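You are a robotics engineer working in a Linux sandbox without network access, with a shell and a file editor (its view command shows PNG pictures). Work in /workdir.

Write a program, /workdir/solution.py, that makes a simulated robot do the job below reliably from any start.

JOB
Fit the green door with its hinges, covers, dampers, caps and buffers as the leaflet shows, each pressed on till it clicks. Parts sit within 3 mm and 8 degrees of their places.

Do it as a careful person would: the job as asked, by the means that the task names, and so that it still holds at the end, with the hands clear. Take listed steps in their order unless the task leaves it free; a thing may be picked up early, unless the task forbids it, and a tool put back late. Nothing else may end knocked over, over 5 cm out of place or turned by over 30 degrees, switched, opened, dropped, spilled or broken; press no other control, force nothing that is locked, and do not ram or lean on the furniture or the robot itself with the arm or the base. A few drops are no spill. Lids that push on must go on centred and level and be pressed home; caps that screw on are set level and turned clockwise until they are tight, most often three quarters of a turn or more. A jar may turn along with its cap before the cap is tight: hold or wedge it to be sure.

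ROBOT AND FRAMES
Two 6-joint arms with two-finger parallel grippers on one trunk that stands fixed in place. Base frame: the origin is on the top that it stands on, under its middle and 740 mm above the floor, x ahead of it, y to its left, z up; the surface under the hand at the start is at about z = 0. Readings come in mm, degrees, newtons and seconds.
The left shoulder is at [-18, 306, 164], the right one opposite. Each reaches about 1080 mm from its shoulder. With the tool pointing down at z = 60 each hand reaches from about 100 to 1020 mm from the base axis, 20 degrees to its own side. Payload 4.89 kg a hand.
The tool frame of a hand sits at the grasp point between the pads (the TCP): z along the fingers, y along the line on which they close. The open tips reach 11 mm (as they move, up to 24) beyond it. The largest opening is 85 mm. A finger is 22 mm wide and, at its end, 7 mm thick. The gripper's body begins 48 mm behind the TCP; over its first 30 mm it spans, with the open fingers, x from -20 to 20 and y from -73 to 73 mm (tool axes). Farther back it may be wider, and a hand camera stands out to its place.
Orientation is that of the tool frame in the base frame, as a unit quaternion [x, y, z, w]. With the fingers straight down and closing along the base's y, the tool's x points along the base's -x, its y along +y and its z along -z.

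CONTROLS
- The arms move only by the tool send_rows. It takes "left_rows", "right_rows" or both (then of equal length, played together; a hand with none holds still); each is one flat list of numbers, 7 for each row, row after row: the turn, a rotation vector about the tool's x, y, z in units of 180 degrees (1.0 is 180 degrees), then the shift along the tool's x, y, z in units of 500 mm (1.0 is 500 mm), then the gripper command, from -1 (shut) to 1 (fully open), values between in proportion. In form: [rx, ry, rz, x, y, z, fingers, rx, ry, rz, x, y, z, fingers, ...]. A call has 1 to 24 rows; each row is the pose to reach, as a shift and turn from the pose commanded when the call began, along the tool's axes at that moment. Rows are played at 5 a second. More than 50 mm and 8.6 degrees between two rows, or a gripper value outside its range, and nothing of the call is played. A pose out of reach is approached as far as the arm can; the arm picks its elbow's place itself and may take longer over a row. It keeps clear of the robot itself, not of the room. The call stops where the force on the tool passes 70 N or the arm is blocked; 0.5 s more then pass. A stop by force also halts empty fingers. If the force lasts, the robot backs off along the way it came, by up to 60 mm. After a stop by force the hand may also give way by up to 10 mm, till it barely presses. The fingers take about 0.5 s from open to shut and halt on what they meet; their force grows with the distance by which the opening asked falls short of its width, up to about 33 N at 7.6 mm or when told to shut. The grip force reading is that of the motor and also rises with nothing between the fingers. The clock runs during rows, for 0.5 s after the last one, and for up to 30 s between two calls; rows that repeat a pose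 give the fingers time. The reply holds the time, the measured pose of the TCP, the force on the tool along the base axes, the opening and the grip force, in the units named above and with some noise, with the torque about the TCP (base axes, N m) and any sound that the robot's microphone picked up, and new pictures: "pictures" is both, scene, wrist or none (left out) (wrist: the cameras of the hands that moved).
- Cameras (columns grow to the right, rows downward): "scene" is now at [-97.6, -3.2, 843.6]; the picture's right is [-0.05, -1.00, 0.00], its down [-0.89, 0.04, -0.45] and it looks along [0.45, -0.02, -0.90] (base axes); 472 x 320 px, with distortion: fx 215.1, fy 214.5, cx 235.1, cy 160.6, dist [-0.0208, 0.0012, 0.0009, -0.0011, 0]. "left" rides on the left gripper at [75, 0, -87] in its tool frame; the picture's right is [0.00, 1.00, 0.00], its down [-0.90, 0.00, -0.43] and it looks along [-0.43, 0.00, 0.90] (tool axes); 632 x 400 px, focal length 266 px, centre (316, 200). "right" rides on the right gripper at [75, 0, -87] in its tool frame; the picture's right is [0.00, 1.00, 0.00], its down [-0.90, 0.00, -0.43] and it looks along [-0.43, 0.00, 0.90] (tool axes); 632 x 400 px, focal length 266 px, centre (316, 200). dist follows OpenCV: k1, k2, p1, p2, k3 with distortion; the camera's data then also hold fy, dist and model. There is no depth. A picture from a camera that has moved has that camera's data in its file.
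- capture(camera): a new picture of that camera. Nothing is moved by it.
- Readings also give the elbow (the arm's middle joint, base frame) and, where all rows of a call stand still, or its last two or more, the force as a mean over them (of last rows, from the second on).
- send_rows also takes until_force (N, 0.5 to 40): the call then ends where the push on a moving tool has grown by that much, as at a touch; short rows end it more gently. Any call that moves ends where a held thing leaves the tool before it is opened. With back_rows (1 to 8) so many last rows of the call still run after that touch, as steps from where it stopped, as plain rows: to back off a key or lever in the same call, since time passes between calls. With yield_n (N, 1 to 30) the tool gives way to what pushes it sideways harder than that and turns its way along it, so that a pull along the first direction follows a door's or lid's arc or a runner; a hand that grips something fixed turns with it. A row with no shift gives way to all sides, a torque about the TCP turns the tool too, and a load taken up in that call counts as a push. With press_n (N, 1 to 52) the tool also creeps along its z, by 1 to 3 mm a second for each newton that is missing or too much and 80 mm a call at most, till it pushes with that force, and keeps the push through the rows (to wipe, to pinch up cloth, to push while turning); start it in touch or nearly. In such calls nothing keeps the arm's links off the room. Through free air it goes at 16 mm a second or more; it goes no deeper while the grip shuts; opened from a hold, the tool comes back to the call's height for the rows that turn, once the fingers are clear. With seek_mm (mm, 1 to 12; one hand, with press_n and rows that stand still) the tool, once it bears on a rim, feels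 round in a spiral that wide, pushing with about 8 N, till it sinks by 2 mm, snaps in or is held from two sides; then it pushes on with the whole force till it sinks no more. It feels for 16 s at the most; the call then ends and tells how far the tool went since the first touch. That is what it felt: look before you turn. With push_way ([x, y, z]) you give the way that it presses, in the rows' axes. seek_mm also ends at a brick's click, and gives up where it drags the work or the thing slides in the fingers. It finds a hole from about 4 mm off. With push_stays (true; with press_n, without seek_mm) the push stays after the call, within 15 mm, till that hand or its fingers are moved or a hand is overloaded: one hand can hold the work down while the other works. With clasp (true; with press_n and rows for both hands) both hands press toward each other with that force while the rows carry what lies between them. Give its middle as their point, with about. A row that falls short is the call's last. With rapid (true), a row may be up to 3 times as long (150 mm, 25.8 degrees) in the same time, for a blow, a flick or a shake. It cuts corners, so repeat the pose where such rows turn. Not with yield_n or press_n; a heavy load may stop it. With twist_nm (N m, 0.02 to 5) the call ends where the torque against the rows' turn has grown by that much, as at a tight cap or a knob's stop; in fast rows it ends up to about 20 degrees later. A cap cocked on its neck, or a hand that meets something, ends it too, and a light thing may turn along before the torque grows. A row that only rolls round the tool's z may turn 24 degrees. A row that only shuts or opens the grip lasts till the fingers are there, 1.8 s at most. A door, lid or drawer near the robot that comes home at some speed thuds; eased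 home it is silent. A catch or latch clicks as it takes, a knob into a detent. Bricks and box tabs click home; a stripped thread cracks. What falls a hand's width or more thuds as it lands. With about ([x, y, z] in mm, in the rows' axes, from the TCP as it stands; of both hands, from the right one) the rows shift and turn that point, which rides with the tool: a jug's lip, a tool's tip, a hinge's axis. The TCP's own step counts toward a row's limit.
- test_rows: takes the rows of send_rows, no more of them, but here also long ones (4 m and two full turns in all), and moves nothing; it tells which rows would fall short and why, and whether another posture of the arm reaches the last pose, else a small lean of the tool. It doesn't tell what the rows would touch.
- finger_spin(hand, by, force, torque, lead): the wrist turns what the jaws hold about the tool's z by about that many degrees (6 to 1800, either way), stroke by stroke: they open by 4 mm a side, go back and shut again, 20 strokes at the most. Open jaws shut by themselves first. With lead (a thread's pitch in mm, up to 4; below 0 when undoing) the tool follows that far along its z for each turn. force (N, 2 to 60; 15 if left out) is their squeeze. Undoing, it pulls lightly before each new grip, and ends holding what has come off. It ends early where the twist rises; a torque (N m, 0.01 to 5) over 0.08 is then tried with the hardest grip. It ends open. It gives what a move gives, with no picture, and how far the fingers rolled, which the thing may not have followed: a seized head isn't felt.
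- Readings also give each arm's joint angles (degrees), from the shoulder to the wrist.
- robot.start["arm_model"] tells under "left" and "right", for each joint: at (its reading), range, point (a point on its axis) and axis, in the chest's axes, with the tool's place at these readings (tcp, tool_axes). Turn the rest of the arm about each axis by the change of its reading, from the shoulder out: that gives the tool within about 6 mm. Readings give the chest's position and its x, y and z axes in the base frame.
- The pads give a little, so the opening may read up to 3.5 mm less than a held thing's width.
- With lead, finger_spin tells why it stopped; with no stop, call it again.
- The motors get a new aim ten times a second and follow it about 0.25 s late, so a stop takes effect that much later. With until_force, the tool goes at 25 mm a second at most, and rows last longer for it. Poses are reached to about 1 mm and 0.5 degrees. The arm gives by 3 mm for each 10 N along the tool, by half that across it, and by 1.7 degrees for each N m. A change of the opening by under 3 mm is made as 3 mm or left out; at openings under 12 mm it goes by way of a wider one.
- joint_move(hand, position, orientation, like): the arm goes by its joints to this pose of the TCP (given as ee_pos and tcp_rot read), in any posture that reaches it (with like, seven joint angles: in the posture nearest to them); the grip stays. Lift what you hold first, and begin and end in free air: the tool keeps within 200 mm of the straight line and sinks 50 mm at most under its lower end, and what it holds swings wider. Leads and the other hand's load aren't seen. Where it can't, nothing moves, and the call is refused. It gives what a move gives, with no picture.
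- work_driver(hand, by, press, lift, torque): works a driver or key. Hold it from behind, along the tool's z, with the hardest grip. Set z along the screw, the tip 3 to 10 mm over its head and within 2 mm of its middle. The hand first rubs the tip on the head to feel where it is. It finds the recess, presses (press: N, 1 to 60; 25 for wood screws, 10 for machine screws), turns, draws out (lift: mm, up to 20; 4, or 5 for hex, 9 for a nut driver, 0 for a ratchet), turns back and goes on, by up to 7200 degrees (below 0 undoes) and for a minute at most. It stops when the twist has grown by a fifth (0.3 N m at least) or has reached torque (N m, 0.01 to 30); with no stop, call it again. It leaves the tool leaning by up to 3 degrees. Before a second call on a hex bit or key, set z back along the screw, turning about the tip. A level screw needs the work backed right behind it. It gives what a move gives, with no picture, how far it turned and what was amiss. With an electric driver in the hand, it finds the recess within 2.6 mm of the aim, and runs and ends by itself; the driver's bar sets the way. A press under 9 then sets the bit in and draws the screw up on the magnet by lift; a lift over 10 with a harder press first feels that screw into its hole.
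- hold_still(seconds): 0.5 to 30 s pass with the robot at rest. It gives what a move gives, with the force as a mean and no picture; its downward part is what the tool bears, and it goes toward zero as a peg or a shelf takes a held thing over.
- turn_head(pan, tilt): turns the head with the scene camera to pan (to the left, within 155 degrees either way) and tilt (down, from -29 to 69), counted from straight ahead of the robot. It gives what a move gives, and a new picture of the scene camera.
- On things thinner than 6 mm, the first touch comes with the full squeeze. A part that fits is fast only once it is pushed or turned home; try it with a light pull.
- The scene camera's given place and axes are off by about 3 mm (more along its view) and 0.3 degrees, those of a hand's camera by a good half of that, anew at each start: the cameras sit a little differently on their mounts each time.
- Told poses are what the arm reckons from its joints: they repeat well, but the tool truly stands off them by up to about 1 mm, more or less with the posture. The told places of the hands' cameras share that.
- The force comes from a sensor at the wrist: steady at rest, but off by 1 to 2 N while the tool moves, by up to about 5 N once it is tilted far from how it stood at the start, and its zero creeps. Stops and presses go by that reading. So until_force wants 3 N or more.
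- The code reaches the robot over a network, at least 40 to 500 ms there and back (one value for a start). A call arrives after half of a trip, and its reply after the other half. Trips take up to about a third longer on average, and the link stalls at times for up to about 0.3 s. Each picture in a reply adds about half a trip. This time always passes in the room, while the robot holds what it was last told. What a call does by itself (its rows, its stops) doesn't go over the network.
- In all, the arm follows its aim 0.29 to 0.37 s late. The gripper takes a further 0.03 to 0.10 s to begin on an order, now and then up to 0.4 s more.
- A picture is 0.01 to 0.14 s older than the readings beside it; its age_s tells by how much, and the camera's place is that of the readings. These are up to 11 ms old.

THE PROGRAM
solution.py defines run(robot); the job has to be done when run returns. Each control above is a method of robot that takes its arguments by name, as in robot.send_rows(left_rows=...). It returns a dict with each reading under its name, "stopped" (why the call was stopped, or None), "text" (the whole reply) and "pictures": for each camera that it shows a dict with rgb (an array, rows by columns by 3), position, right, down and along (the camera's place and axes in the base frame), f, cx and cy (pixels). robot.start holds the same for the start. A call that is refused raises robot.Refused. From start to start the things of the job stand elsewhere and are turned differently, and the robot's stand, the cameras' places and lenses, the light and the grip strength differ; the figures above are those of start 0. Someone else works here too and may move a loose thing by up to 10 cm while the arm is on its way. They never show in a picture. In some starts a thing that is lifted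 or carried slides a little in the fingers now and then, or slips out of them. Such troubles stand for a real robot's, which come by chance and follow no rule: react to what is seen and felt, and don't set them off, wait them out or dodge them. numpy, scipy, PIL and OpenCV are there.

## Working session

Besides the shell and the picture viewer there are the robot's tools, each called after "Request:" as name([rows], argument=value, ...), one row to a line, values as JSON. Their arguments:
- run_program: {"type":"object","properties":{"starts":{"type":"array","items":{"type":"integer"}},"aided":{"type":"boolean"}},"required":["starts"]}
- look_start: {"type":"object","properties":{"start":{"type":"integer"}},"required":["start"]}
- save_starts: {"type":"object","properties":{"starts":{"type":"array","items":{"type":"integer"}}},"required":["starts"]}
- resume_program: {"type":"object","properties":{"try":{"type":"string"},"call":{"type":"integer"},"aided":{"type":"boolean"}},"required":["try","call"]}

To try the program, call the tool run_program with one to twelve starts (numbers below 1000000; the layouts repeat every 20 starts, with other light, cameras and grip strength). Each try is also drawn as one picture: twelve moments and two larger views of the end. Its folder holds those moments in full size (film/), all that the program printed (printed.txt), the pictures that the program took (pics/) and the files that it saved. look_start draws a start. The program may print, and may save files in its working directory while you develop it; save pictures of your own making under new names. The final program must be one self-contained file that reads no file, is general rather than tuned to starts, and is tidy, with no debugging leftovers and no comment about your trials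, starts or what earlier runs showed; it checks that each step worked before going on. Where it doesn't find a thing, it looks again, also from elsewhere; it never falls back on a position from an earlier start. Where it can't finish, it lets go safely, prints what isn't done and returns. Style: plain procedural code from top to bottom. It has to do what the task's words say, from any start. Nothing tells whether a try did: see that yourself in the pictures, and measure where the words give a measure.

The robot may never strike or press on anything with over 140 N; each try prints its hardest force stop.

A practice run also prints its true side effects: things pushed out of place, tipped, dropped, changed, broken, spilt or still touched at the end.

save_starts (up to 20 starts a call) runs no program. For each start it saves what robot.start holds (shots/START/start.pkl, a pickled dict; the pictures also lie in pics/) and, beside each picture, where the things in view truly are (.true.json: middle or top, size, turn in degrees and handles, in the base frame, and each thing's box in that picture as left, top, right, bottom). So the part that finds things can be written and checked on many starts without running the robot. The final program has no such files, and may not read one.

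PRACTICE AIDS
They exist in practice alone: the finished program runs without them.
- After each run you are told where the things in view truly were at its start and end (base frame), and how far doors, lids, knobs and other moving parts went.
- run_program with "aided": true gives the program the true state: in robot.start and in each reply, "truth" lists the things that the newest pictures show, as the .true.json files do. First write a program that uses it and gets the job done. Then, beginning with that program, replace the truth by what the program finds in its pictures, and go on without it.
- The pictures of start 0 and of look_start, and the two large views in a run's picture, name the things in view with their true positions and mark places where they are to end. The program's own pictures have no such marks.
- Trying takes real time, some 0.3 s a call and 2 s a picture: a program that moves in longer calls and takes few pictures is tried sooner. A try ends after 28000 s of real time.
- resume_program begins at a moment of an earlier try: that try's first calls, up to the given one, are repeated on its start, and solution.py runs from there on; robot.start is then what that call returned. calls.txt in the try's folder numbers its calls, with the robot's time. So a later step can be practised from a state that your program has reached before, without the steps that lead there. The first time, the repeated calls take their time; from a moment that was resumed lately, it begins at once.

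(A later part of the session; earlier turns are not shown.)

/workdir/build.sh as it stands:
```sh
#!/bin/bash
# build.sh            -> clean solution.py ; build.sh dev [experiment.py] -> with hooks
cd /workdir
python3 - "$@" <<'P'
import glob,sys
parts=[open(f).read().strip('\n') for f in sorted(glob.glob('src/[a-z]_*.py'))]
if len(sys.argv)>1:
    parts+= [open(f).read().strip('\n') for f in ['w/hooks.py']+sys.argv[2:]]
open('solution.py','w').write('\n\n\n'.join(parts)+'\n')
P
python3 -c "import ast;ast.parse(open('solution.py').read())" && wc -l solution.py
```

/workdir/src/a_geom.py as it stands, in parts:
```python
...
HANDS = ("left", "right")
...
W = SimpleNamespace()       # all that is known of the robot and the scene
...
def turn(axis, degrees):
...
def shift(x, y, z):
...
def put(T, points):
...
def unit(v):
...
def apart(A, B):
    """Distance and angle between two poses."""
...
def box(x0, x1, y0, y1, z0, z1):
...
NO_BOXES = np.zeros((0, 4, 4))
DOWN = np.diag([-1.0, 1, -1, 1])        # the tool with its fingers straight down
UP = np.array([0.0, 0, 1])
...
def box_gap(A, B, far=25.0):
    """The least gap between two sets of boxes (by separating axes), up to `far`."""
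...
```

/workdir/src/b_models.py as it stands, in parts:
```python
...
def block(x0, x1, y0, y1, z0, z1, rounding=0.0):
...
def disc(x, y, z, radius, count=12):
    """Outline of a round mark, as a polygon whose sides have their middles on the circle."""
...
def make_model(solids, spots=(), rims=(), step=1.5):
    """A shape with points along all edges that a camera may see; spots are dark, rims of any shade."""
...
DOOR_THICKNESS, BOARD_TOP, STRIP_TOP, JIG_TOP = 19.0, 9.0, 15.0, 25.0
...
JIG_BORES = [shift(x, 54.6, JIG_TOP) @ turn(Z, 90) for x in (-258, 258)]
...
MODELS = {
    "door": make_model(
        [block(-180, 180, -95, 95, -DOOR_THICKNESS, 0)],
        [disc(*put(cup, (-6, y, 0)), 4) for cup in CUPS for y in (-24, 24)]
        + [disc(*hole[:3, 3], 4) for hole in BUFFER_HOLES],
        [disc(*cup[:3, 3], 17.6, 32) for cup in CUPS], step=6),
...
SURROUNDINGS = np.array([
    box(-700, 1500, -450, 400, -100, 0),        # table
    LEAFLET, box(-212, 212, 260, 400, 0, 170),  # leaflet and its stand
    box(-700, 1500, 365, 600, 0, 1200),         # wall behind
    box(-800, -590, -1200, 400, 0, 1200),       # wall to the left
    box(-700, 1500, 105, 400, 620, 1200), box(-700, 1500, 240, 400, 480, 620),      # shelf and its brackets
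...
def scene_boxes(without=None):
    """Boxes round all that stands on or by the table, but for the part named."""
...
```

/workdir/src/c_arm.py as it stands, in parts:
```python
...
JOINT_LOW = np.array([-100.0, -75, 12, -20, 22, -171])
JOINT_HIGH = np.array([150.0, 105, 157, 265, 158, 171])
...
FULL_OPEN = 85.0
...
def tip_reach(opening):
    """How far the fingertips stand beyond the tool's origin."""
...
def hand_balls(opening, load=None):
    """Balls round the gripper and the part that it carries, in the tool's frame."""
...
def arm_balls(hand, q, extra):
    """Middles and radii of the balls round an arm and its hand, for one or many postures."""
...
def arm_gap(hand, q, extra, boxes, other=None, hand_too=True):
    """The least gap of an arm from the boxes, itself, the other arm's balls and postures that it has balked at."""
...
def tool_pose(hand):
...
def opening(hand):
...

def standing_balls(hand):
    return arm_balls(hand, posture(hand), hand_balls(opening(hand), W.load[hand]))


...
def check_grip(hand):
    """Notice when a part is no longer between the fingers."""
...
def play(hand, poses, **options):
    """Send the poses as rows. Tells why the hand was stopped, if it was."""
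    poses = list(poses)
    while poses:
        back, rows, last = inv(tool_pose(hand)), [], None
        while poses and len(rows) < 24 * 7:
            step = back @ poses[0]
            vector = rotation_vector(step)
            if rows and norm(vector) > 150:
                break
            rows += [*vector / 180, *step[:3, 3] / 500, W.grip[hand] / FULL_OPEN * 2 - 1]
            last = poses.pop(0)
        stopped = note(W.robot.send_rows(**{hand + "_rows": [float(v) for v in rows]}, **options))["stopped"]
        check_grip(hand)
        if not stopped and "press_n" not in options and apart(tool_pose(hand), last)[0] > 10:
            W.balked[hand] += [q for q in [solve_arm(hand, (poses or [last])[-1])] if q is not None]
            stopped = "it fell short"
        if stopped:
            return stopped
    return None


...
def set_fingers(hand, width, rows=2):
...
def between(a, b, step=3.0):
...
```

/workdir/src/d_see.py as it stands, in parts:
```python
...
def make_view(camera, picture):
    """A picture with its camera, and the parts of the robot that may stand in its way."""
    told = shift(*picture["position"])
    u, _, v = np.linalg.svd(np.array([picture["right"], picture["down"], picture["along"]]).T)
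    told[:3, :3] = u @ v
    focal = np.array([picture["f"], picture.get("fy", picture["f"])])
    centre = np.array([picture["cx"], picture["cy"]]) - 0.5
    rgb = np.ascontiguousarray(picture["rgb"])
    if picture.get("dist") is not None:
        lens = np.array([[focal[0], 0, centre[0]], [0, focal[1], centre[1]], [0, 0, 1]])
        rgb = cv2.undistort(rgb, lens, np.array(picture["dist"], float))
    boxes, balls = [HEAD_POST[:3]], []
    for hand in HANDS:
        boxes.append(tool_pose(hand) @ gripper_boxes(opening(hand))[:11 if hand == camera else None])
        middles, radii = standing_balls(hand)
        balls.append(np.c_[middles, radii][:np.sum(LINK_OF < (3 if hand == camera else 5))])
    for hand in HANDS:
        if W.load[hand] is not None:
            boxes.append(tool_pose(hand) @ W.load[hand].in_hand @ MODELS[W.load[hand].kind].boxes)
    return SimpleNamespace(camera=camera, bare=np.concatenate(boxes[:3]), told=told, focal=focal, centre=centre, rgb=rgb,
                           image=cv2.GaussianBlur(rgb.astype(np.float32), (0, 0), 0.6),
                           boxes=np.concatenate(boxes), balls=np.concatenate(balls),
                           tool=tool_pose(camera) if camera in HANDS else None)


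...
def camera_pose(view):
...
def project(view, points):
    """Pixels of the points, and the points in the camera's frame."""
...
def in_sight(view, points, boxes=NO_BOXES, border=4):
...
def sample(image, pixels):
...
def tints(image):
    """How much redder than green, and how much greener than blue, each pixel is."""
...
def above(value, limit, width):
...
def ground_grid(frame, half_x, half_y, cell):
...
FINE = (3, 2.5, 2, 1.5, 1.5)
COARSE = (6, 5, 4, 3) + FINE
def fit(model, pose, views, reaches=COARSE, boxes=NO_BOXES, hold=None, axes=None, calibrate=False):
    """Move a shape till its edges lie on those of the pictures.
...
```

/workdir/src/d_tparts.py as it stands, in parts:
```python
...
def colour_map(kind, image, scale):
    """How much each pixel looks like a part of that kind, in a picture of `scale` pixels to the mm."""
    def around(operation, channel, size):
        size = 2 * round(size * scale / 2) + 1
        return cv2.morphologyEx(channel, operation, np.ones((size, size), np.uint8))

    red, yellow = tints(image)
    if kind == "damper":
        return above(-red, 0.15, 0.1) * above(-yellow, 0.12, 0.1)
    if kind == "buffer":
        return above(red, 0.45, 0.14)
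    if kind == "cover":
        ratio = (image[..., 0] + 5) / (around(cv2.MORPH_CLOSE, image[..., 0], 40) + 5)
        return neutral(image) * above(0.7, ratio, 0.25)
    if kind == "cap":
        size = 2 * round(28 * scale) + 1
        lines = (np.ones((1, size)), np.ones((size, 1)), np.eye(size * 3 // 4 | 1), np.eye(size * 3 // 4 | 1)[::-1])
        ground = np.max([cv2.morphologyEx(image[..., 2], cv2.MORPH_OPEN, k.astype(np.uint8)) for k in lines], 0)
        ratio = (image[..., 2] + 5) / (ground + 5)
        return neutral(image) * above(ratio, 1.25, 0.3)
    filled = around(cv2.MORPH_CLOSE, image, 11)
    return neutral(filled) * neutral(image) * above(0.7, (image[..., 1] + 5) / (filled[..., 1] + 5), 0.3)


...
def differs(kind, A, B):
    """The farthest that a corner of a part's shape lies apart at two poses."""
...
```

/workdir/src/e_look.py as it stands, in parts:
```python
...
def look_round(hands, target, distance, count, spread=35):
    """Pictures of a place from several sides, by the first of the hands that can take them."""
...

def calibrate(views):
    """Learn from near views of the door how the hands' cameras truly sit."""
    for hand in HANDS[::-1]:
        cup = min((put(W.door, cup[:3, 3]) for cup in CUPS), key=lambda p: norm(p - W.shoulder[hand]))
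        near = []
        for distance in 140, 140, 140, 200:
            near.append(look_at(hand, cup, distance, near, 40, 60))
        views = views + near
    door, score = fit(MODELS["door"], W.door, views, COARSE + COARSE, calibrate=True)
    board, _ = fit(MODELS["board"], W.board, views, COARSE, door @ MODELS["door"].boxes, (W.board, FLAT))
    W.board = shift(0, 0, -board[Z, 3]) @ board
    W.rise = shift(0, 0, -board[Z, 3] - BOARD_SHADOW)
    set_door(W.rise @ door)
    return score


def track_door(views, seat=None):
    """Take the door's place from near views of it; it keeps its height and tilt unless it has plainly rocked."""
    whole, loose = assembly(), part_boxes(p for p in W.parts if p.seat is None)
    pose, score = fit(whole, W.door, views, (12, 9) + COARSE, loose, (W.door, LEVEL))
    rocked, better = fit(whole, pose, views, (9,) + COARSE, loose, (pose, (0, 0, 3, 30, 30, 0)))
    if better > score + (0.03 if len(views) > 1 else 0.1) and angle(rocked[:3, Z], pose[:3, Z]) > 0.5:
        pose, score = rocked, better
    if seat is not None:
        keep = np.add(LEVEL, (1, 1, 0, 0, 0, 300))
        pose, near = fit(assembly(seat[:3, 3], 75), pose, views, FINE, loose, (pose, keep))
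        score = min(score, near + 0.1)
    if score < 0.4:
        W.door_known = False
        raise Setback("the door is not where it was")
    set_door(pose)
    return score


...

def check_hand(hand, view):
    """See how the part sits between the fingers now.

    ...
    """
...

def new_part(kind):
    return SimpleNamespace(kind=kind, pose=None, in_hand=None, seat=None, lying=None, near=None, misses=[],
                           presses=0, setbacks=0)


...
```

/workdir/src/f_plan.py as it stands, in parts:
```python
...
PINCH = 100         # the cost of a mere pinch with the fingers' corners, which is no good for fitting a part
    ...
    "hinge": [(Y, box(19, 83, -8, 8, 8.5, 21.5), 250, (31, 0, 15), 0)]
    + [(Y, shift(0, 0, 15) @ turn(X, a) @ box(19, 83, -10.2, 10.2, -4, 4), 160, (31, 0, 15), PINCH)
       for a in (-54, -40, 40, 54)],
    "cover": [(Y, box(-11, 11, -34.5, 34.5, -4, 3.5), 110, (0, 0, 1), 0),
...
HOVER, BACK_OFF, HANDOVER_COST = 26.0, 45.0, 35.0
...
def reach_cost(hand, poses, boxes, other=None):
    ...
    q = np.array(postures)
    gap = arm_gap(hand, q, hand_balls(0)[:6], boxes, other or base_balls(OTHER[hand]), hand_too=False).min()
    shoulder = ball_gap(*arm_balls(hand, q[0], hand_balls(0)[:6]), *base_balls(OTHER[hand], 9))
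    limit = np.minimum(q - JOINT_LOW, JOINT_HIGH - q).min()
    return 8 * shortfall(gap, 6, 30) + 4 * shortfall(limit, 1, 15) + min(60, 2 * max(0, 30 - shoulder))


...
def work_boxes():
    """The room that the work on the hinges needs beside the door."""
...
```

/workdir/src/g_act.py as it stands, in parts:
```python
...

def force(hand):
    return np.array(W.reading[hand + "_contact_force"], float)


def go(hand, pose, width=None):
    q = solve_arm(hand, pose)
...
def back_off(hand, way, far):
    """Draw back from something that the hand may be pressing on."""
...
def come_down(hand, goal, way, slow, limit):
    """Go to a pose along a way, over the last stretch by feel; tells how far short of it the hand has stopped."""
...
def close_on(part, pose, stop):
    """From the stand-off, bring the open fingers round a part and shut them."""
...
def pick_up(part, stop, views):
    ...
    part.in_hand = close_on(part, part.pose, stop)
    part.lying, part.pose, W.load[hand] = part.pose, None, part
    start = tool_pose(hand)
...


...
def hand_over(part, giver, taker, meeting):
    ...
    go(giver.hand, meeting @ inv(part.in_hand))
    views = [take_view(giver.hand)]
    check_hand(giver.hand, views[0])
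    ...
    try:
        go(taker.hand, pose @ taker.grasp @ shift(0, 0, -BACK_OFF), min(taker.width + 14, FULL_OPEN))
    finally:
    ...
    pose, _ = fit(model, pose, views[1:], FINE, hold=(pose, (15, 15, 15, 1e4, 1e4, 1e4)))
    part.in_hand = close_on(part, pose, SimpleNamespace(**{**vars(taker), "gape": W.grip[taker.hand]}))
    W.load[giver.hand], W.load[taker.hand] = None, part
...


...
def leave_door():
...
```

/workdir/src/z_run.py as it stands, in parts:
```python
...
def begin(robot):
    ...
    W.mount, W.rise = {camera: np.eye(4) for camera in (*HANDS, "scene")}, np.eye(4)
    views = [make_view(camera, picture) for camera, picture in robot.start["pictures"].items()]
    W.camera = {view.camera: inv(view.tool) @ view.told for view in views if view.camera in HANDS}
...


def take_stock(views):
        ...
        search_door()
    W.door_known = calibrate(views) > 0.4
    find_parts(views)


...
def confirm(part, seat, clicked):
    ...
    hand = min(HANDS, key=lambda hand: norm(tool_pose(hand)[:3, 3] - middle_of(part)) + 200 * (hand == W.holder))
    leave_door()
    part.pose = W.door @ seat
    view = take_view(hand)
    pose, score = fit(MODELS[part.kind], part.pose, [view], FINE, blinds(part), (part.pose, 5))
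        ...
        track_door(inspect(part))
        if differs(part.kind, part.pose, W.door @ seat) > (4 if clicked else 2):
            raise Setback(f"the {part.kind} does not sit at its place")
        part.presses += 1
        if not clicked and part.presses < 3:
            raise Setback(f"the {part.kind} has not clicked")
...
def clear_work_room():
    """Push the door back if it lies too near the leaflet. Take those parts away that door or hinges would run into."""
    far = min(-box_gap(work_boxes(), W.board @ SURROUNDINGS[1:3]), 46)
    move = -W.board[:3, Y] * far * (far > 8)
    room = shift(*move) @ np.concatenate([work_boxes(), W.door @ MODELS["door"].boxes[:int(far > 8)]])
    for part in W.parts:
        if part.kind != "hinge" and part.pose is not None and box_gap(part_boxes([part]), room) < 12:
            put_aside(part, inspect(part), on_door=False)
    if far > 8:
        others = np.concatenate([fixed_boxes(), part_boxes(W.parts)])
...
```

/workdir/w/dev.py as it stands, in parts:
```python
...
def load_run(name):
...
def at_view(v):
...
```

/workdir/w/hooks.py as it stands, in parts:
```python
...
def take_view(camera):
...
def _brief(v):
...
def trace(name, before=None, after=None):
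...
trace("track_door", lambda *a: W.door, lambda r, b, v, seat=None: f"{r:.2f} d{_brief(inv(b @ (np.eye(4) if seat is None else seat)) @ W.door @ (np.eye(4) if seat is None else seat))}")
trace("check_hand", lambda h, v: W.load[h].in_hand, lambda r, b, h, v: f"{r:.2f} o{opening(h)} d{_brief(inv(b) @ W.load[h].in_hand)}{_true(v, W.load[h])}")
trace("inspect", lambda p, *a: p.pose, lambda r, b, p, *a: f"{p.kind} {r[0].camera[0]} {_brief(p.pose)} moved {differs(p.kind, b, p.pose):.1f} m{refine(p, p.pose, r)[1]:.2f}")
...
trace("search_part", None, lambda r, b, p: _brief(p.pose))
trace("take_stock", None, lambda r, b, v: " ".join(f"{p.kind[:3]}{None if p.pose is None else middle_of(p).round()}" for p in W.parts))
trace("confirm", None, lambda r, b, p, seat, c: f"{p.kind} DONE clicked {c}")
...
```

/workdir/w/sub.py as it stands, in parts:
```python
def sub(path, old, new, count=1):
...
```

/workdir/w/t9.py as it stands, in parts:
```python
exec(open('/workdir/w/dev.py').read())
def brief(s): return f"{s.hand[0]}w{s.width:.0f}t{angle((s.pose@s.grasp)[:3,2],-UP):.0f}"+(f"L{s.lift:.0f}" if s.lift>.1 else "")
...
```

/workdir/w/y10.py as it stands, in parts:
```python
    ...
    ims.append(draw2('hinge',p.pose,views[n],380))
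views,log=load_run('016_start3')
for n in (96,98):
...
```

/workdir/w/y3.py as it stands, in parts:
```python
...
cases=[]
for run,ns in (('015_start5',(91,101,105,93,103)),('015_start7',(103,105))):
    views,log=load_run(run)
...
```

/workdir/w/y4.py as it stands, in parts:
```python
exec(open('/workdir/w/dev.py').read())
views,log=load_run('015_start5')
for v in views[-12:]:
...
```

```bash
cd /workdir; sed -n '/^def cut_out/,/^def edge_maps/p' src/d_tparts.py; cat > /tmp/e.py <<'E'
exec(open('/workdir/w/sub.py').read())
sub('src/f_plan.py','gap = arm_gap(hand, q, hand_balls(0)[:6], boxes','gap = arm_gap(hand, q, hand_balls(40), boxes')
sub('src/f_plan.py','arm_balls(hand, q[0], hand_balls(0)[:6])','arm_balls(hand, q[0], hand_balls(40))')
sub('src/f_plan.py','limit = np.minimum(q - JOINT_LOW, JOINT_HIGH - q).min()','limit = np.minimum(q - JOINT_LOW - (0, 0, 9, 0, 0, 0), JOINT_HIGH - q).min()')
sub('src/f_plan.py','''box(19, 83, -10.2, 10.2, -4, 4), 160, (31, 0, 15), PINCH)
       for a in (-54, -40, 40, 54)],''','''box(19, 83, -10, 10, -4.5, 4.5), 180, (31, 0, 15), PINCH)
       for a in (-66, -48, 48, 66)],''')
sub('src/c_arm.py','''        back, rows, last = inv(tool_pose(hand)), [], None
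''','''        back, rows, last, give = inv(tool_pose(hand)), [], None, 0.4 * norm(force(hand))
''')
sub('src/c_arm.py','apart(tool_pose(hand), last)[0] > 10:','apart(tool_pose(hand), last)[0] > 10 + give:')
sub('src/g_act.py','''def force(hand):
    return np.array(W.reading[hand + "_contact_force"], float)


''','')
sub('src/c_arm.py','def standing_balls(','''def force(hand):
    return np.array(W.reading[hand + "_contact_force"], float)


def standing_balls(''')
sub('src/e_look.py','''    rocked, better = fit(whole, pose, views, (9,) + COARSE, loose, (pose, (0, 0, 3, 30, 30, 0)))
''','''    rocked = pose
    for _ in range(3):
        rocked, better = fit(whole, rocked, views, (9,) + COARSE, loose, (rocked, (0, 0, 3, 30, 30, 0)))
''')
between('src/e_look.py','def check_hand(','def new_part(','''def check_hand(hand, *views):
    """See how the part sits between the fingers now; the first view is the hand's own.

    One camera can't tell a shift along its line of sight, so a part that has plainly moved is taken to have slid down.
    """
    check_grip(hand)
    part, tool = W.load[hand], views[0].tool
    model, alone = MODELS[part.kind], [SimpleNamespace(**{**vars(view), "boxes": view.bare}) for view in views]
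    guess = tool @ part.in_hand
    middle = put(guess, model.middle)
    x, _, z = (middle - camera_pose(views[0])[:3, 3]) @ tool[:3, :3]
    sight = shift(*middle - tool[:3, 3]) @ tool @ turn(Y, math.degrees(math.atan2(x, z)))

    def fit_from(move, reaches, firm):
        start = sight @ move @ inv(sight) @ guess
        springs = firm, 10, 4 * firm if len(views) == 1 else firm, 1e4, 4 * firm + 200 * (part.kind == "buffer"), 1e4
        return fit(model, start, alone, reaches, hold=(start, springs), axes=sight)

    pose, score = fit_from(np.eye(4), COARSE[3:], 15)
    down = unit(-sight[Z, :3] * (1, 0, 1))
    moves = [shift(*down * far) for far in (0, 2.5, 5, 8)] + [shift(across, 0, 0) for across in (-5, -2.5, 2.5, 5)]
    for move, degrees in itertools.product(moves, (0,) if part.kind == "buffer" else (0, -12, 12)):
        other, better = fit_from(move @ turn(Y, degrees), COARSE[2:], 2)
        better -= 0.08 + 0.006 * apart(other, guess)[1]
        if better > score:
            pose, score = other, better
    move = inv(sight) @ pose @ inv(guess) @ sight
    if len(views) == 1 and move[X, 3] * np.sign(down[X]) > 2 and abs(down[X]) > 0.4:
        deeper = move[X, 3] * down[Z] / down[X]
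        pose, score = fit_from(shift(0, 0, deeper - move[Z, 3]) @ move, FINE, 15)
    part.in_hand = inv(tool) @ pose
    return score


''')
between('src/g_act.py','    views = [take_view(giver.hand)]','    part.in_hand = close_on(part, pose, SimpleNamespace','''    own = take_view(giver.hand)
    W.holder = giver.hand
    try:
        go(taker.hand, own.tool @ part.in_hand @ taker.grasp @ shift(0, 0, -BACK_OFF), min(taker.width + 14, FULL_OPEN))
    finally:
        W.holder = None
    view = take_view(taker.hand)
    check_hand(giver.hand, take_view(giver.hand), view)
    pose, view.boxes = tool_pose(giver.hand) @ part.in_hand, view.bare
    pose, _ = fit(MODELS[part.kind], pose, [view], FINE, hold=(pose, (15, 15, 15, 1e4, 1e4, 1e4)))
''')
sub('src/g_act.py','''    own = take_view(giver.hand)
    W.holder''','''    pose = tool_pose(giver.hand) @ part.in_hand
    W.holder''')
sub('src/g_act.py','go(taker.hand, own.tool @ part.in_hand @ taker.grasp','go(taker.hand, pose @ taker.grasp')
sub('src/e_look.py','presses=0, setbacks=0)','clicked=False, presses=0, setbacks=0)')
sub('src/g_act.py','part.lying, part.pose, W.load[hand] = part.pose, None, part','part.lying, part.pose, part.clicked, W.load[hand] = part.pose, None, False, part')
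sub('src/z_run.py','''    leave_door()
    part.pose = W.door @ seat
    view''','''    leave_door()
    part.pose, part.clicked = W.door @ seat, clicked or part.clicked
    view''')
sub('src/z_run.py','''        if differs(part.kind, part.pose, W.door @ seat) > (4 if clicked else 2):
            raise''','''        if differs(part.kind, part.pose, W.door @ seat) > (4 if part.clicked else 2):
            W.door_known = False
            raise''')
sub('src/z_run.py','if not clicked and part.presses < 3:','if not part.clicked and part.presses < 3:')
sub('src/z_run.py','''    far = min(-box_gap(work_boxes(), W.board @ SURROUNDINGS[1:3]), 46)
    move = -W.board[:3, Y] * far * (far > 8)
    room = shift(*move) @ np.concatenate([work_boxes(), W.door @ MODELS["door"].boxes[:int(far > 8)]])
''','''    gap = box_gap(work_boxes(), W.board @ SURROUNDINGS[1:3])
    move = W.board[:3, Y] * (gap - 22) * (gap < -5)
    room = shift(*move) @ np.concatenate([work_boxes(), W.door @ MODELS["door"].boxes if move.any() else NO_BOXES])
''')
sub('src/z_run.py','    if far > 8:','    if move.any():')
# white balance
sub('src/d_see.py','''    rgb = np.ascontiguousarray(picture["rgb"])
''','''    rgb = (picture["rgb"] * W.gains[camera]).round().clip(0, 255).astype(np.uint8)
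''')
sub('src/z_run.py','''    views = [make_view(camera''','''    W.gains = {camera: np.ones(3) for camera in W.mount}
    views = [make_view(camera''')
sub('src/e_look.py','def calibrate(views):','''def balance_colours(views):
    """Take the colour cast out of each hand's camera, by the known tints of the board."""
    grid = ground_grid(W.board @ shift(0, 0, BOARD_TOP + 1), 390, 140, 10).reshape(-1, 3)
    for hand in HANDS:
        seen = [(view, grid[in_sight(view, grid, scene_boxes())]) for view in views if view.camera == hand]
        colours = [sample(view.image, project(view, points)[0]) for view, points in seen if len(points)]
        if colours:
            red, yellow = np.median(tints(np.concatenate(colours)), 1)
            gains = np.exp([0.18 - red, 0, yellow - 0.43]).astype(np.float32)
            W.gains[hand] = W.gains[hand] * gains
            for view, _ in seen:
                view.image *= gains


def calibrate(views):''')
sub('src/z_run.py','''    W.door_known = calibrate(views)''','''    balance_colours(views)
    W.door_known = calibrate(views)''')
sub('src/d_tparts.py','return above(red, 0.45, 0.14)','return above(red, 0.4, 0.12)')
sub('w/hooks.py','trace("check_hand", lambda h, v: W.load[h].in_hand, lambda r, b, h, v: f"{r:.2f} o','trace("check_hand", lambda h, *v: W.load[h].in_hand, lambda r, b, h, v, *w: f"{r:.2f}{\'x2\' * len(w)} o')
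sub('w/hooks.py','''for p in W.parts))''','''for p in W.parts) + f" gains {W.gains['left']} {W.gains['right']}")''')
E
python3 /tmp/e.py; cat > w/y13.py <<'E'
exec(open('/workdir/w/dev.py').read())
# two-view checks at handovers, from the prior before the giver's look
for run,ns in (('016_start12',(111,133)),('016_start3',(87,)),('015_start5',(91,101)),('015_start7',(103,))):
    views,log=load_run(run)
    for n in ns:
        v=views[n]; at_view(v); p=W.load[v.camera]; b=p.in_hand
        def err(T):
            mine=put(v.tool@T,MODELS[p.kind].middle); return ((min((np.array(o['centre']) for o in v.truth),key=lambda c:norm(c-mine))-mine)@v.tool[:3,:3]).round(1)
        s=check_hand(v.camera,v,views[n+1]); print(run,n,round(s,2),err(b),'->',err(p.in_hand))
views,log=load_run('016_start12'); at_view(views[119]); print(track_door(views[118:120]),W.door[:3,3],Rotation.from_matrix(W.door[:3,:3]).as_euler('ZYX',degrees=True))
E
python3 w/y13.py; python3 w/t9.py 2 2>&1 | cut -c1-320
```

```text
def cut_out(view, point, radius, scale):
    """The part of a view round a point, at `scale` pixels to the mm."""
    pixel, local = project(view, point)
    zoom, size = scale * local[Z] / view.focal[0], round(2 * radius * scale * 1.3)
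    image = cv2.GaussianBlur(view.image, (0, 0), 0.4 / zoom) if zoom < 0.8 else view.image
    warp = np.c_[np.eye(2) * zoom, size / 2 - zoom * pixel]
    return SimpleNamespace(**{**vars(view), "focal": view.focal * zoom, "centre": warp @ (*view.centre, 1),
                              "image": cv2.warpAffine(image, warp, (size, size), borderMode=cv2.BORDER_REPLICATE)})


def edge_maps(image):
016_start12 111 0.41 [-1.2  0.2 -0.4] -> [-0.8  0.4 -0.3]
016_start12 133 0.51 [ 0.1 -0.  -0.8] -> [ 0.5 -0.1  0.8]
016_start3 87 0.44 [-0.1  0.3 -0.3] -> [-1.2  0.2 -0.9]
015_start5 91 0.6 [ 0.7 -0.2  0.4] -> [-0.7 -0.1  0.1]
015_start5 101 0.67 [ 0.1  0.6 -0.9] -> [ 0.4  0.7 -0.5]
015_start7 103 0.51 [ 0.7  0.1 -0.8] -> [-0.4 -0.2 -1.1]
0.7119123723455751 [375.14  32.06  33.21] [-90.59   0.84  -1.97]
-- 2 []

   hinge [194. 416.  16.] NONE [3, 0] 3 aside: (184, 'lw20t34', 'lw20t34', array([375.,  79.,  55.])) 7
 hin c14 rw16t2>rw16t15 0s; cov c23 rw69t6>rw69t15 1s; cov c9 lw69t4>lw69t0 0s; dam c5 lw23t3>lw23t0 1s; dam c4 rw23t5>rw23t0 0s; cap c15 rw22t4>rw22t0 1s; cap c13 rw22t24>rw22t0 1s; buf c56 rw8t2=H=lw14t0L3 13s;
   buffer [381. 431.  15.] NONE [3, 3] 13 aside: (18, 'lw18t4', 'lw18t0', array([321., 403.,  16.])) 14
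```

```bash
cd /workdir; cat > w/x4.py <<'E'
_fit_parts = fit_parts
def fit_parts():
    bore = W.board @ JIG_BORES[1]
    inside = [p for p in W.parts if p.kind == "buffer" and p.pose is not None and norm((inv(bore) @ p.pose)[:3, 3]) < 20]
    if not inside:
        return _fit_parts()
    hand, B = "left", W.board @ JIG_BORES[0]
    views = look_round([hand], B[:3, 3], 120, 3, 45)
    local = SimpleNamespace(**vars(MODELS["board"]))
    jig = make_model([block(-43, 127, -30, 40, -16, 0)], [disc(-6, y, 0, 4) for y in (-24, 24)], [disc(0, 0, 0, 17.8, 40)], step=200)
    jig = make_model([block(-1, 1, -1, 1, -30, -29)], [disc(-6, y, 0, 4) for y in (-24, 24)], [disc(0, 0, 0, 17.8, 40)], step=1.5)
    B2, s = fit(jig, B, views, COARSE, hold=(B, (0, 0, 0, 1e7, 1e7, 100)))
    print("bore", _brief(inv(B) @ B2), s)
    B = B2
    for gape, tilt, yaw, dx in (0, 0, 0, 0), (11, 0, 0, 0), (13, 0, 0, 0), (15, 0, 0, 0), (15, 0, 22, 0), (15, 0, 45, 0), (17, 0, 0, 0), (17, 0, 45, 0), (19, 0, 45, 0), (16, 15, 0, -7), (17, 30, 0, -4), (19, 30, 0, -4), (17, 45, 0, 0), (20, 45, 0, 0), (23, 45, 0, 0), (60, 0, 90, 0):
        R = turn(Z, yaw) @ turn(Y, tilt) @ DOWN
        low = min(([x, 0, tip_reach(gape)] for x in (-11, 11)), key=lambda c: put(R, c)[Z]) if tilt else [0, 0, tip_reach(gape)]
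        sign = np.sign(low[0]) * R[0, 0] if tilt else 0
        T = shift(*B[:3, 3]) @ shift(-dx * sign, 0, 0) @ R @ shift(*-np.array(low))
        try:
            go(hand, shift(0, 0, 25) @ T, 30)
            set_fingers(hand, gape)
            short = come_down(hand, shift(0, 0, -16) @ T, -UP, 20, 5)
            print(f"gape {gape} ({opening(hand)}) tilt {tilt} yaw {yaw}: depth {16 - short:.1f} f {force(hand).round()}")
            back_off(hand, UP, 35)
        except Setback as e:
            print(gape, tilt, e)
E
./build.sh dev w/x4.py
```

```text
2473 solution.py
```

Request:
run_program(starts=[2,3,12], aided=true)

```text
start 2: the program ran to its end; ended at 1147 s after 648 calls; force stops 0; side effects: none; picture: runs/017_start2/film.png
truly, at the start (base frame, mm): green cupboard door middle [314.0, 52.0, 25.0], turned 94.0 degrees; cup hinge middle [193.0, 417.0, 16.0], turned 145.0 degrees; cup hinge middle [279.0, -210.0, 22.0], turned 101.0 degrees; cup cover middle [331.0, 477.0, 12.0], turned -63.0 degrees; cup cover middle [348.0, -303.0, 12.0], turned -59.0 degrees; hinge damper middle [484.0, 473.0, 20.0], turned -117.0 degrees; hinge damper middle [504.0, -246.0, 20.0], turned 125.0 degrees; arm cap middle [266.0, 293.0, 15.0], turned -90.0 degrees; arm cap middle [473.0, -316.0, 13.0], turned -24.0 degrees; door buffer middle [382.0, 432.0, 16.0], turned -165.0 degrees; door buffer middle [504.0, -79.0, 16.0], turned 114.0 degrees; leaflet middle [559.0, -750.0, 133.0], turned -90.0 degrees; pad plate middle [395.0, -625.0, 5.0], turned -90.0 degrees; hinge parts board middle [365.0, 90.0, 13.0], turned -90.0 degrees; leaflet middle [625.0, 90.0, 133.0], turned -90.0 degrees; spares block middle [225.0, -575.0, 8.0],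 turned -90.0 degrees
truly, at the end (base frame, mm): green cupboard door middle [316.0, 52.0, 25.0], turned 94.0 degrees; cup hinge middle [219.0, -70.0, 41.0], turned 94.0 degrees; cup hinge middle [203.0, 160.0, 41.0], turned 94.0 degrees; cup cover middle [260.0, -67.0, 39.0], turned 94.0 degrees; cup cover middle [244.0, 162.0, 39.0], turned -86.0 degrees; hinge damper middle [207.0, 160.0, 58.0], turned 94.0 degrees; hinge damper middle [223.0, -69.0, 58.0], turned 94.0 degrees; arm cap middle [186.0, -72.0, 53.0], turned 94.0 degrees; arm cap middle [170.0, 157.0, 53.0], turned -86.0 degrees; door buffer middle [400.0, -100.0, 34.0], turned -175.0 degrees; door buffer middle [378.0, 215.0, 34.0], turned -23.0 degrees; leaflet middle [625.0, 90.0, 133.0], turned -90.0 degrees; hinge parts board middle [367.0, 90.0, 13.0], turned -90.0 degrees
Setback: the cover is not seen to lie on its seat.
All parts are fitted.
dev: sim 1147.3 real 2239 cpu 110 views 116

start 3: the program ran to its end; ended at 292 s after 173 calls; force stops 0; side effects: none; picture: runs/017_start3/film.png
truly, at the start (base frame, mm): green cupboard door middle [330.0, 90.0, 25.0], turned -90.0 degrees; cup hinge middle [530.0, 430.0, 19.0], turned -87.0 degrees; cup hinge middle [350.0, -301.0, 15.0], turned 18.0 degrees; cup cover middle [273.0, 478.0, 13.0], turned 26.0 degrees; cup cover middle [212.0, -149.0, 11.0], turned 55.0 degrees; hinge damper middle [317.0, 354.0, 20.0], turned 89.0 degrees; hinge damper middle [301.0, -179.0, 20.0], turned -134.0 degrees; arm cap middle [341.0, 443.0, 15.0], turned 113.0 degrees; arm cap middle [261.0, -249.0, 15.0], turned -7.0 degrees; door buffer middle [418.0, -170.0, 19.0], turned 136.0 degrees; leaflet middle [625.0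, 90.0, 133.0], turned -90.0 degrees; leaflet middle [559.0, -750.0, 133.0], turned -90.0 degrees; hinge parts board middle [365.0, 90.0, 13.0], turned -90.0 degrees; pad plate middle [395.0, -625.0, 5.0], turned -90.0 degrees; spares block middle [225.0, -575.0, 8.0], turned -90.0 degrees; new rubber mount middle [203.0, -595.0, 28.0], turned -90.0 degrees
truly, at the end (base frame, mm): green cupboard door middle [330.0, 90.0, 25.0], turned -90.0 degrees; cup hinge middle [530.0, 430.0, 19.0], turned -87.0 degrees; cup hinge middle [350.0, -301.0, 15.0], turned 18.0 degrees; cup cover middle [273.0, 478.0, 13.0], turned 26.0 degrees; cup cover middle [212.0, -149.0, 11.0], turned 55.0 degrees; hinge damper middle [317.0, 354.0, 20.0], turned 89.0 degrees; hinge damper middle [301.0, -179.0, 20.0], turned -134.0 degrees; arm cap middle [341.0, 443.0, 15.0], turned 113.0 degrees; arm cap middle [261.0, -249.0, 15.0], turned -7.0 degrees; door buffer middle [266.0, 317.0, 16.0], turned -90.0 degrees; door buffer middle [418.0, -170.0, 19.0], turned 136.0 degrees; leaflet middle [625.0, 90.0, 133.0], turned -90.0 degrees; hinge parts board middle [365.0, 90.0, 13.0], turned -90.0 degrees; cracked rubber mount middle [293.0, -555.0, 28.0], turned -90.0 degrees
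bore [0.2 -0.1 -0.6][-0. 0. 0.] 0.7659779136970446
gape 0 (0.0) tilt 0 yaw 0: depth 12.6 f [-0. -1.  1.]
gape 11 (10.9) tilt 0 yaw 0: depth 7.5 f [-0.  1.  0.]
gape 13 (12.8) tilt 0 yaw 0: depth 5.5 f [-0.  0.  1.]
gape 15 (14.8) tilt 0 yaw 0: depth -0.1 f [-0. -0.  1.]
gape 15 (14.8) tilt 0 yaw 22: depth 1.6 f [-0.  0.  1.]
gape 15 (14.8) tilt 0 yaw 45: depth 0.3 f [-0.  0.  1.]
gape 17 (16.8) tilt 0 yaw 0: depth -0.5 f [ 0. -1.  1.]
gape 17 (16.8) tilt 0 yaw 45: depth -0.5 f [-0.  0.  2.]
gape 19 (18.9) tilt 0 yaw 45: depth -0.6 f [-0. -0.  1.]
gape 16 (16.0) tilt 15 yaw 0: depth 4.3 f [ 0. -0.  2.]
gape 17 (16.8) tilt 30 yaw 0: depth 7.1 f [-0.  1.  3.]
gape 19 (18.9) tilt 30 yaw 0: depth 6.3 f [-1.  0.  4.]
gape 17 (16.8) tilt 45 yaw 0: depth 6.4 f [-0.  1.  4.]
gape 20 (20.1) tilt 45 yaw 0: depth 6.2 f [-0.  1.  4.]
gape 23 (22.8) tilt 45 yaw 0: depth 1.4 f [0. 1. 1.]
gape 60 (60.0) tilt 0 yaw 90: depth -0.6 f [-1. -0.  1.]
Not fitted: hinge, hinge, cover, cover, damper, damper, cap, cap, buffer, buffer.
dev: sim 291.6 real 450 cpu 20 views 23

start 12: the program ran to its end; ended at 943 s after 553 calls; force stops 0; side effects: none; picture: runs/017_start12/film.png
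truly, at the start (base frame, mm): green cupboard door middle [414.0, 38.0, 25.0], turned -91.0 degrees; cup hinge middle [494.0, 370.0, 22.0], turned 169.0 degrees; cup hinge middle [520.0, -285.0, 19.0], turned -129.0 degrees; cup cover middle [229.0, 306.0, 13.0], turned -113.0 degrees; cup cover middle [368.0, -366.0, 10.0], turned -90.0 degrees; hinge damper middle [316.0, 269.0, 20.0], turned 163.0 degrees; hinge damper middle [313.0, -235.0, 20.0], turned -4.0 degrees; arm cap middle [356.0, 412.0, 15.0], turned 138.0 degrees; arm cap middle [231.0, -300.0, 15.0], turned 139.0 degrees; door buffer middle [282.0, -164.0, 16.0], turned -48.0 degrees; hinge parts board middle [365.0, 40.0, 13.0], turned -90.0 degrees; leaflet middle [625.0, 40.0, 133.0], turned -90.0 degrees; pad plate middle [395.0, -675.0, 5.0], turned -90.0 degrees; leaflet middle [559.0, -800.0, 133.0], turned -90.0 degrees; spares block middle [225.0, -625.0, 8.0], turned -90.0 degrees
truly, at the end (base frame, mm): green cupboard door middle [347.0, 38.0, 25.0], turned -90.0 degrees; cup hinge middle [452.0, 152.0, 41.0], turned -90.0 degrees; cup hinge middle [451.0, -78.0, 41.0], turned -90.0 degrees; cup cover middle [410.0, -77.0, 39.0], turned 90.0 degrees; cup cover middle [411.0, 153.0, 39.0], turned 90.0 degrees; hinge damper middle [448.0, 152.0, 58.0], turned -90.0 degrees; hinge damper middle [447.0, -78.0, 58.0], turned -90.0 degrees; arm cap middle [485.0, -78.0, 53.0], turned -90.0 degrees; door buffer middle [273.0, -120.0, 34.0], turned -143.0 degrees; door buffer middle [275.0, 196.0, 34.0], turned 36.0 degrees; hinge parts board middle [366.0, 40.0, 13.0], turned -90.0 degrees; leaflet middle [625.0, 40.0, 133.0], turned -90.0 degrees
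Setback: a buffer is not where it was thought to be.
solution.py:2399: UserWarning: Gimbal lock detected. Setting third angle to zero since it is not possible to uniquely determine all angles.
  print(f"  [{W.reading['time_s']:.0f} c{DEV.calls} v{len(DEV.views)-1}] {name} {after(r, b, *a, **k) if after else _brief(r)}")
All parts are fitted.
dev: sim 943.0 real 1803 cpu 66 views 117
```

```bash
cd /workdir && ls && wc -l src/*.py && cat build.sh && cat w/x4.py && ls runs | tail -20
```

```text
build.sh
pics
resume.sh
runs
shots
solution.py
src
start0
w
   147 src/a_geom.py
   180 src/b_models.py
   330 src/c_arm.py
   246 src/d_see.py
   208 src/d_tparts.py
   335 src/e_look.py
   450 src/f_plan.py
   238 src/g_act.py
   182 src/z_run.py
  2316 total
#!/bin/bash
# build.sh            -> clean solution.py ; build.sh dev [experiment.py] -> with hooks
cd /workdir
python3 - "$@" <<'P'
import glob,sys
parts=[open(f).read().strip('\n') for f in sorted(glob.glob('src/[a-z]_*.py'))]
if len(sys.argv)>1:
    parts+= [open(f).read().strip('\n') for f in ['w/hooks.py']+sys.argv[2:]]
open('solution.py','w').write('\n\n\n'.join(parts)+'\n')
P
python3 -c "import ast;ast.parse(open('solution.py').read())" && wc -l solution.py
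_fit_parts = fit_parts
def fit_parts():
    bore = W.board @ JIG_BORES[1]
    inside = [p for p in W.parts if p.kind == "buffer" and p.pose is not None and norm((inv(bore) @ p.pose)[:3, 3]) < 20]
    if not inside:
        return _fit_parts()
    hand, B = "left", W.board @ JIG_BORES[0]
    views = look_round([hand], B[:3, 3], 120, 3, 45)
    local = SimpleNamespace(**vars(MODELS["board"]))
    jig = make_model([block(-43, 127, -30, 40, -16, 0)], [disc(-6, y, 0, 4) for y in (-24, 24)], [disc(0, 0, 0, 17.8, 40)], step=200)
    jig = make_model([block(-1, 1, -1, 1, -30, -29)], [disc(-6, y, 0, 4) for y in (-24, 24)], [disc(0, 0, 0, 17.8, 40)], step=1.5)
    B2, s = fit(jig, B, views, COARSE, hold=(B, (0, 0, 0, 1e7, 1e7, 100)))
    print("bore", _brief(inv(B) @ B2), s)
    B = B2
    for gape, tilt, yaw, dx in (0, 0, 0, 0), (11, 0, 0, 0), (13, 0, 0, 0), (15, 0, 0, 0), (15, 0, 22, 0), (15, 0, 45, 0), (17, 0, 0, 0), (17, 0, 45, 0), (19, 0, 45, 0), (16, 15, 0, -7), (17, 30, 0, -4), (19, 30, 0, -4), (17, 45, 0, 0), (20, 45, 0, 0), (23, 45, 0, 0), (60, 0, 90, 0):
        R = turn(Z, yaw) @ turn(Y, tilt) @ DOWN
        low = min(([x, 0, tip_reach(gape)] for x in (-11, 11)), key=lambda c: put(R, c)[Z]) if tilt else [0, 0, tip_reach(gape)]
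        sign = np.sign(low[0]) * R[0, 0] if tilt else 0
        T = shift(*B[:3, 3]) @ shift(-dx * sign, 0, 0) @ R @ shift(*-np.array(low))
        try:
            go(hand, shift(0, 0, 25) @ T, 30)
            set_fingers(hand, gape)
            short = come_down(hand, shift(0, 0, -16) @ T, -UP, 20, 5)
            print(f"gape {gape} ({opening(hand)}) tilt {tilt} yaw {yaw}: depth {16 - short:.1f} f {force(hand).round()}")
            back_off(hand, UP, 35)
        except Setback as e:
            print(gape, tilt, e)
009_start17
009_start4
009_start8
010_start1
010_start3
011_start0
011_start1
012_start0
013_start7
014_start5
014_start6
015_start5
015_start7
016_start12
016_start16
016_start2
016_start3
017_start12
017_start2
017_start3
```

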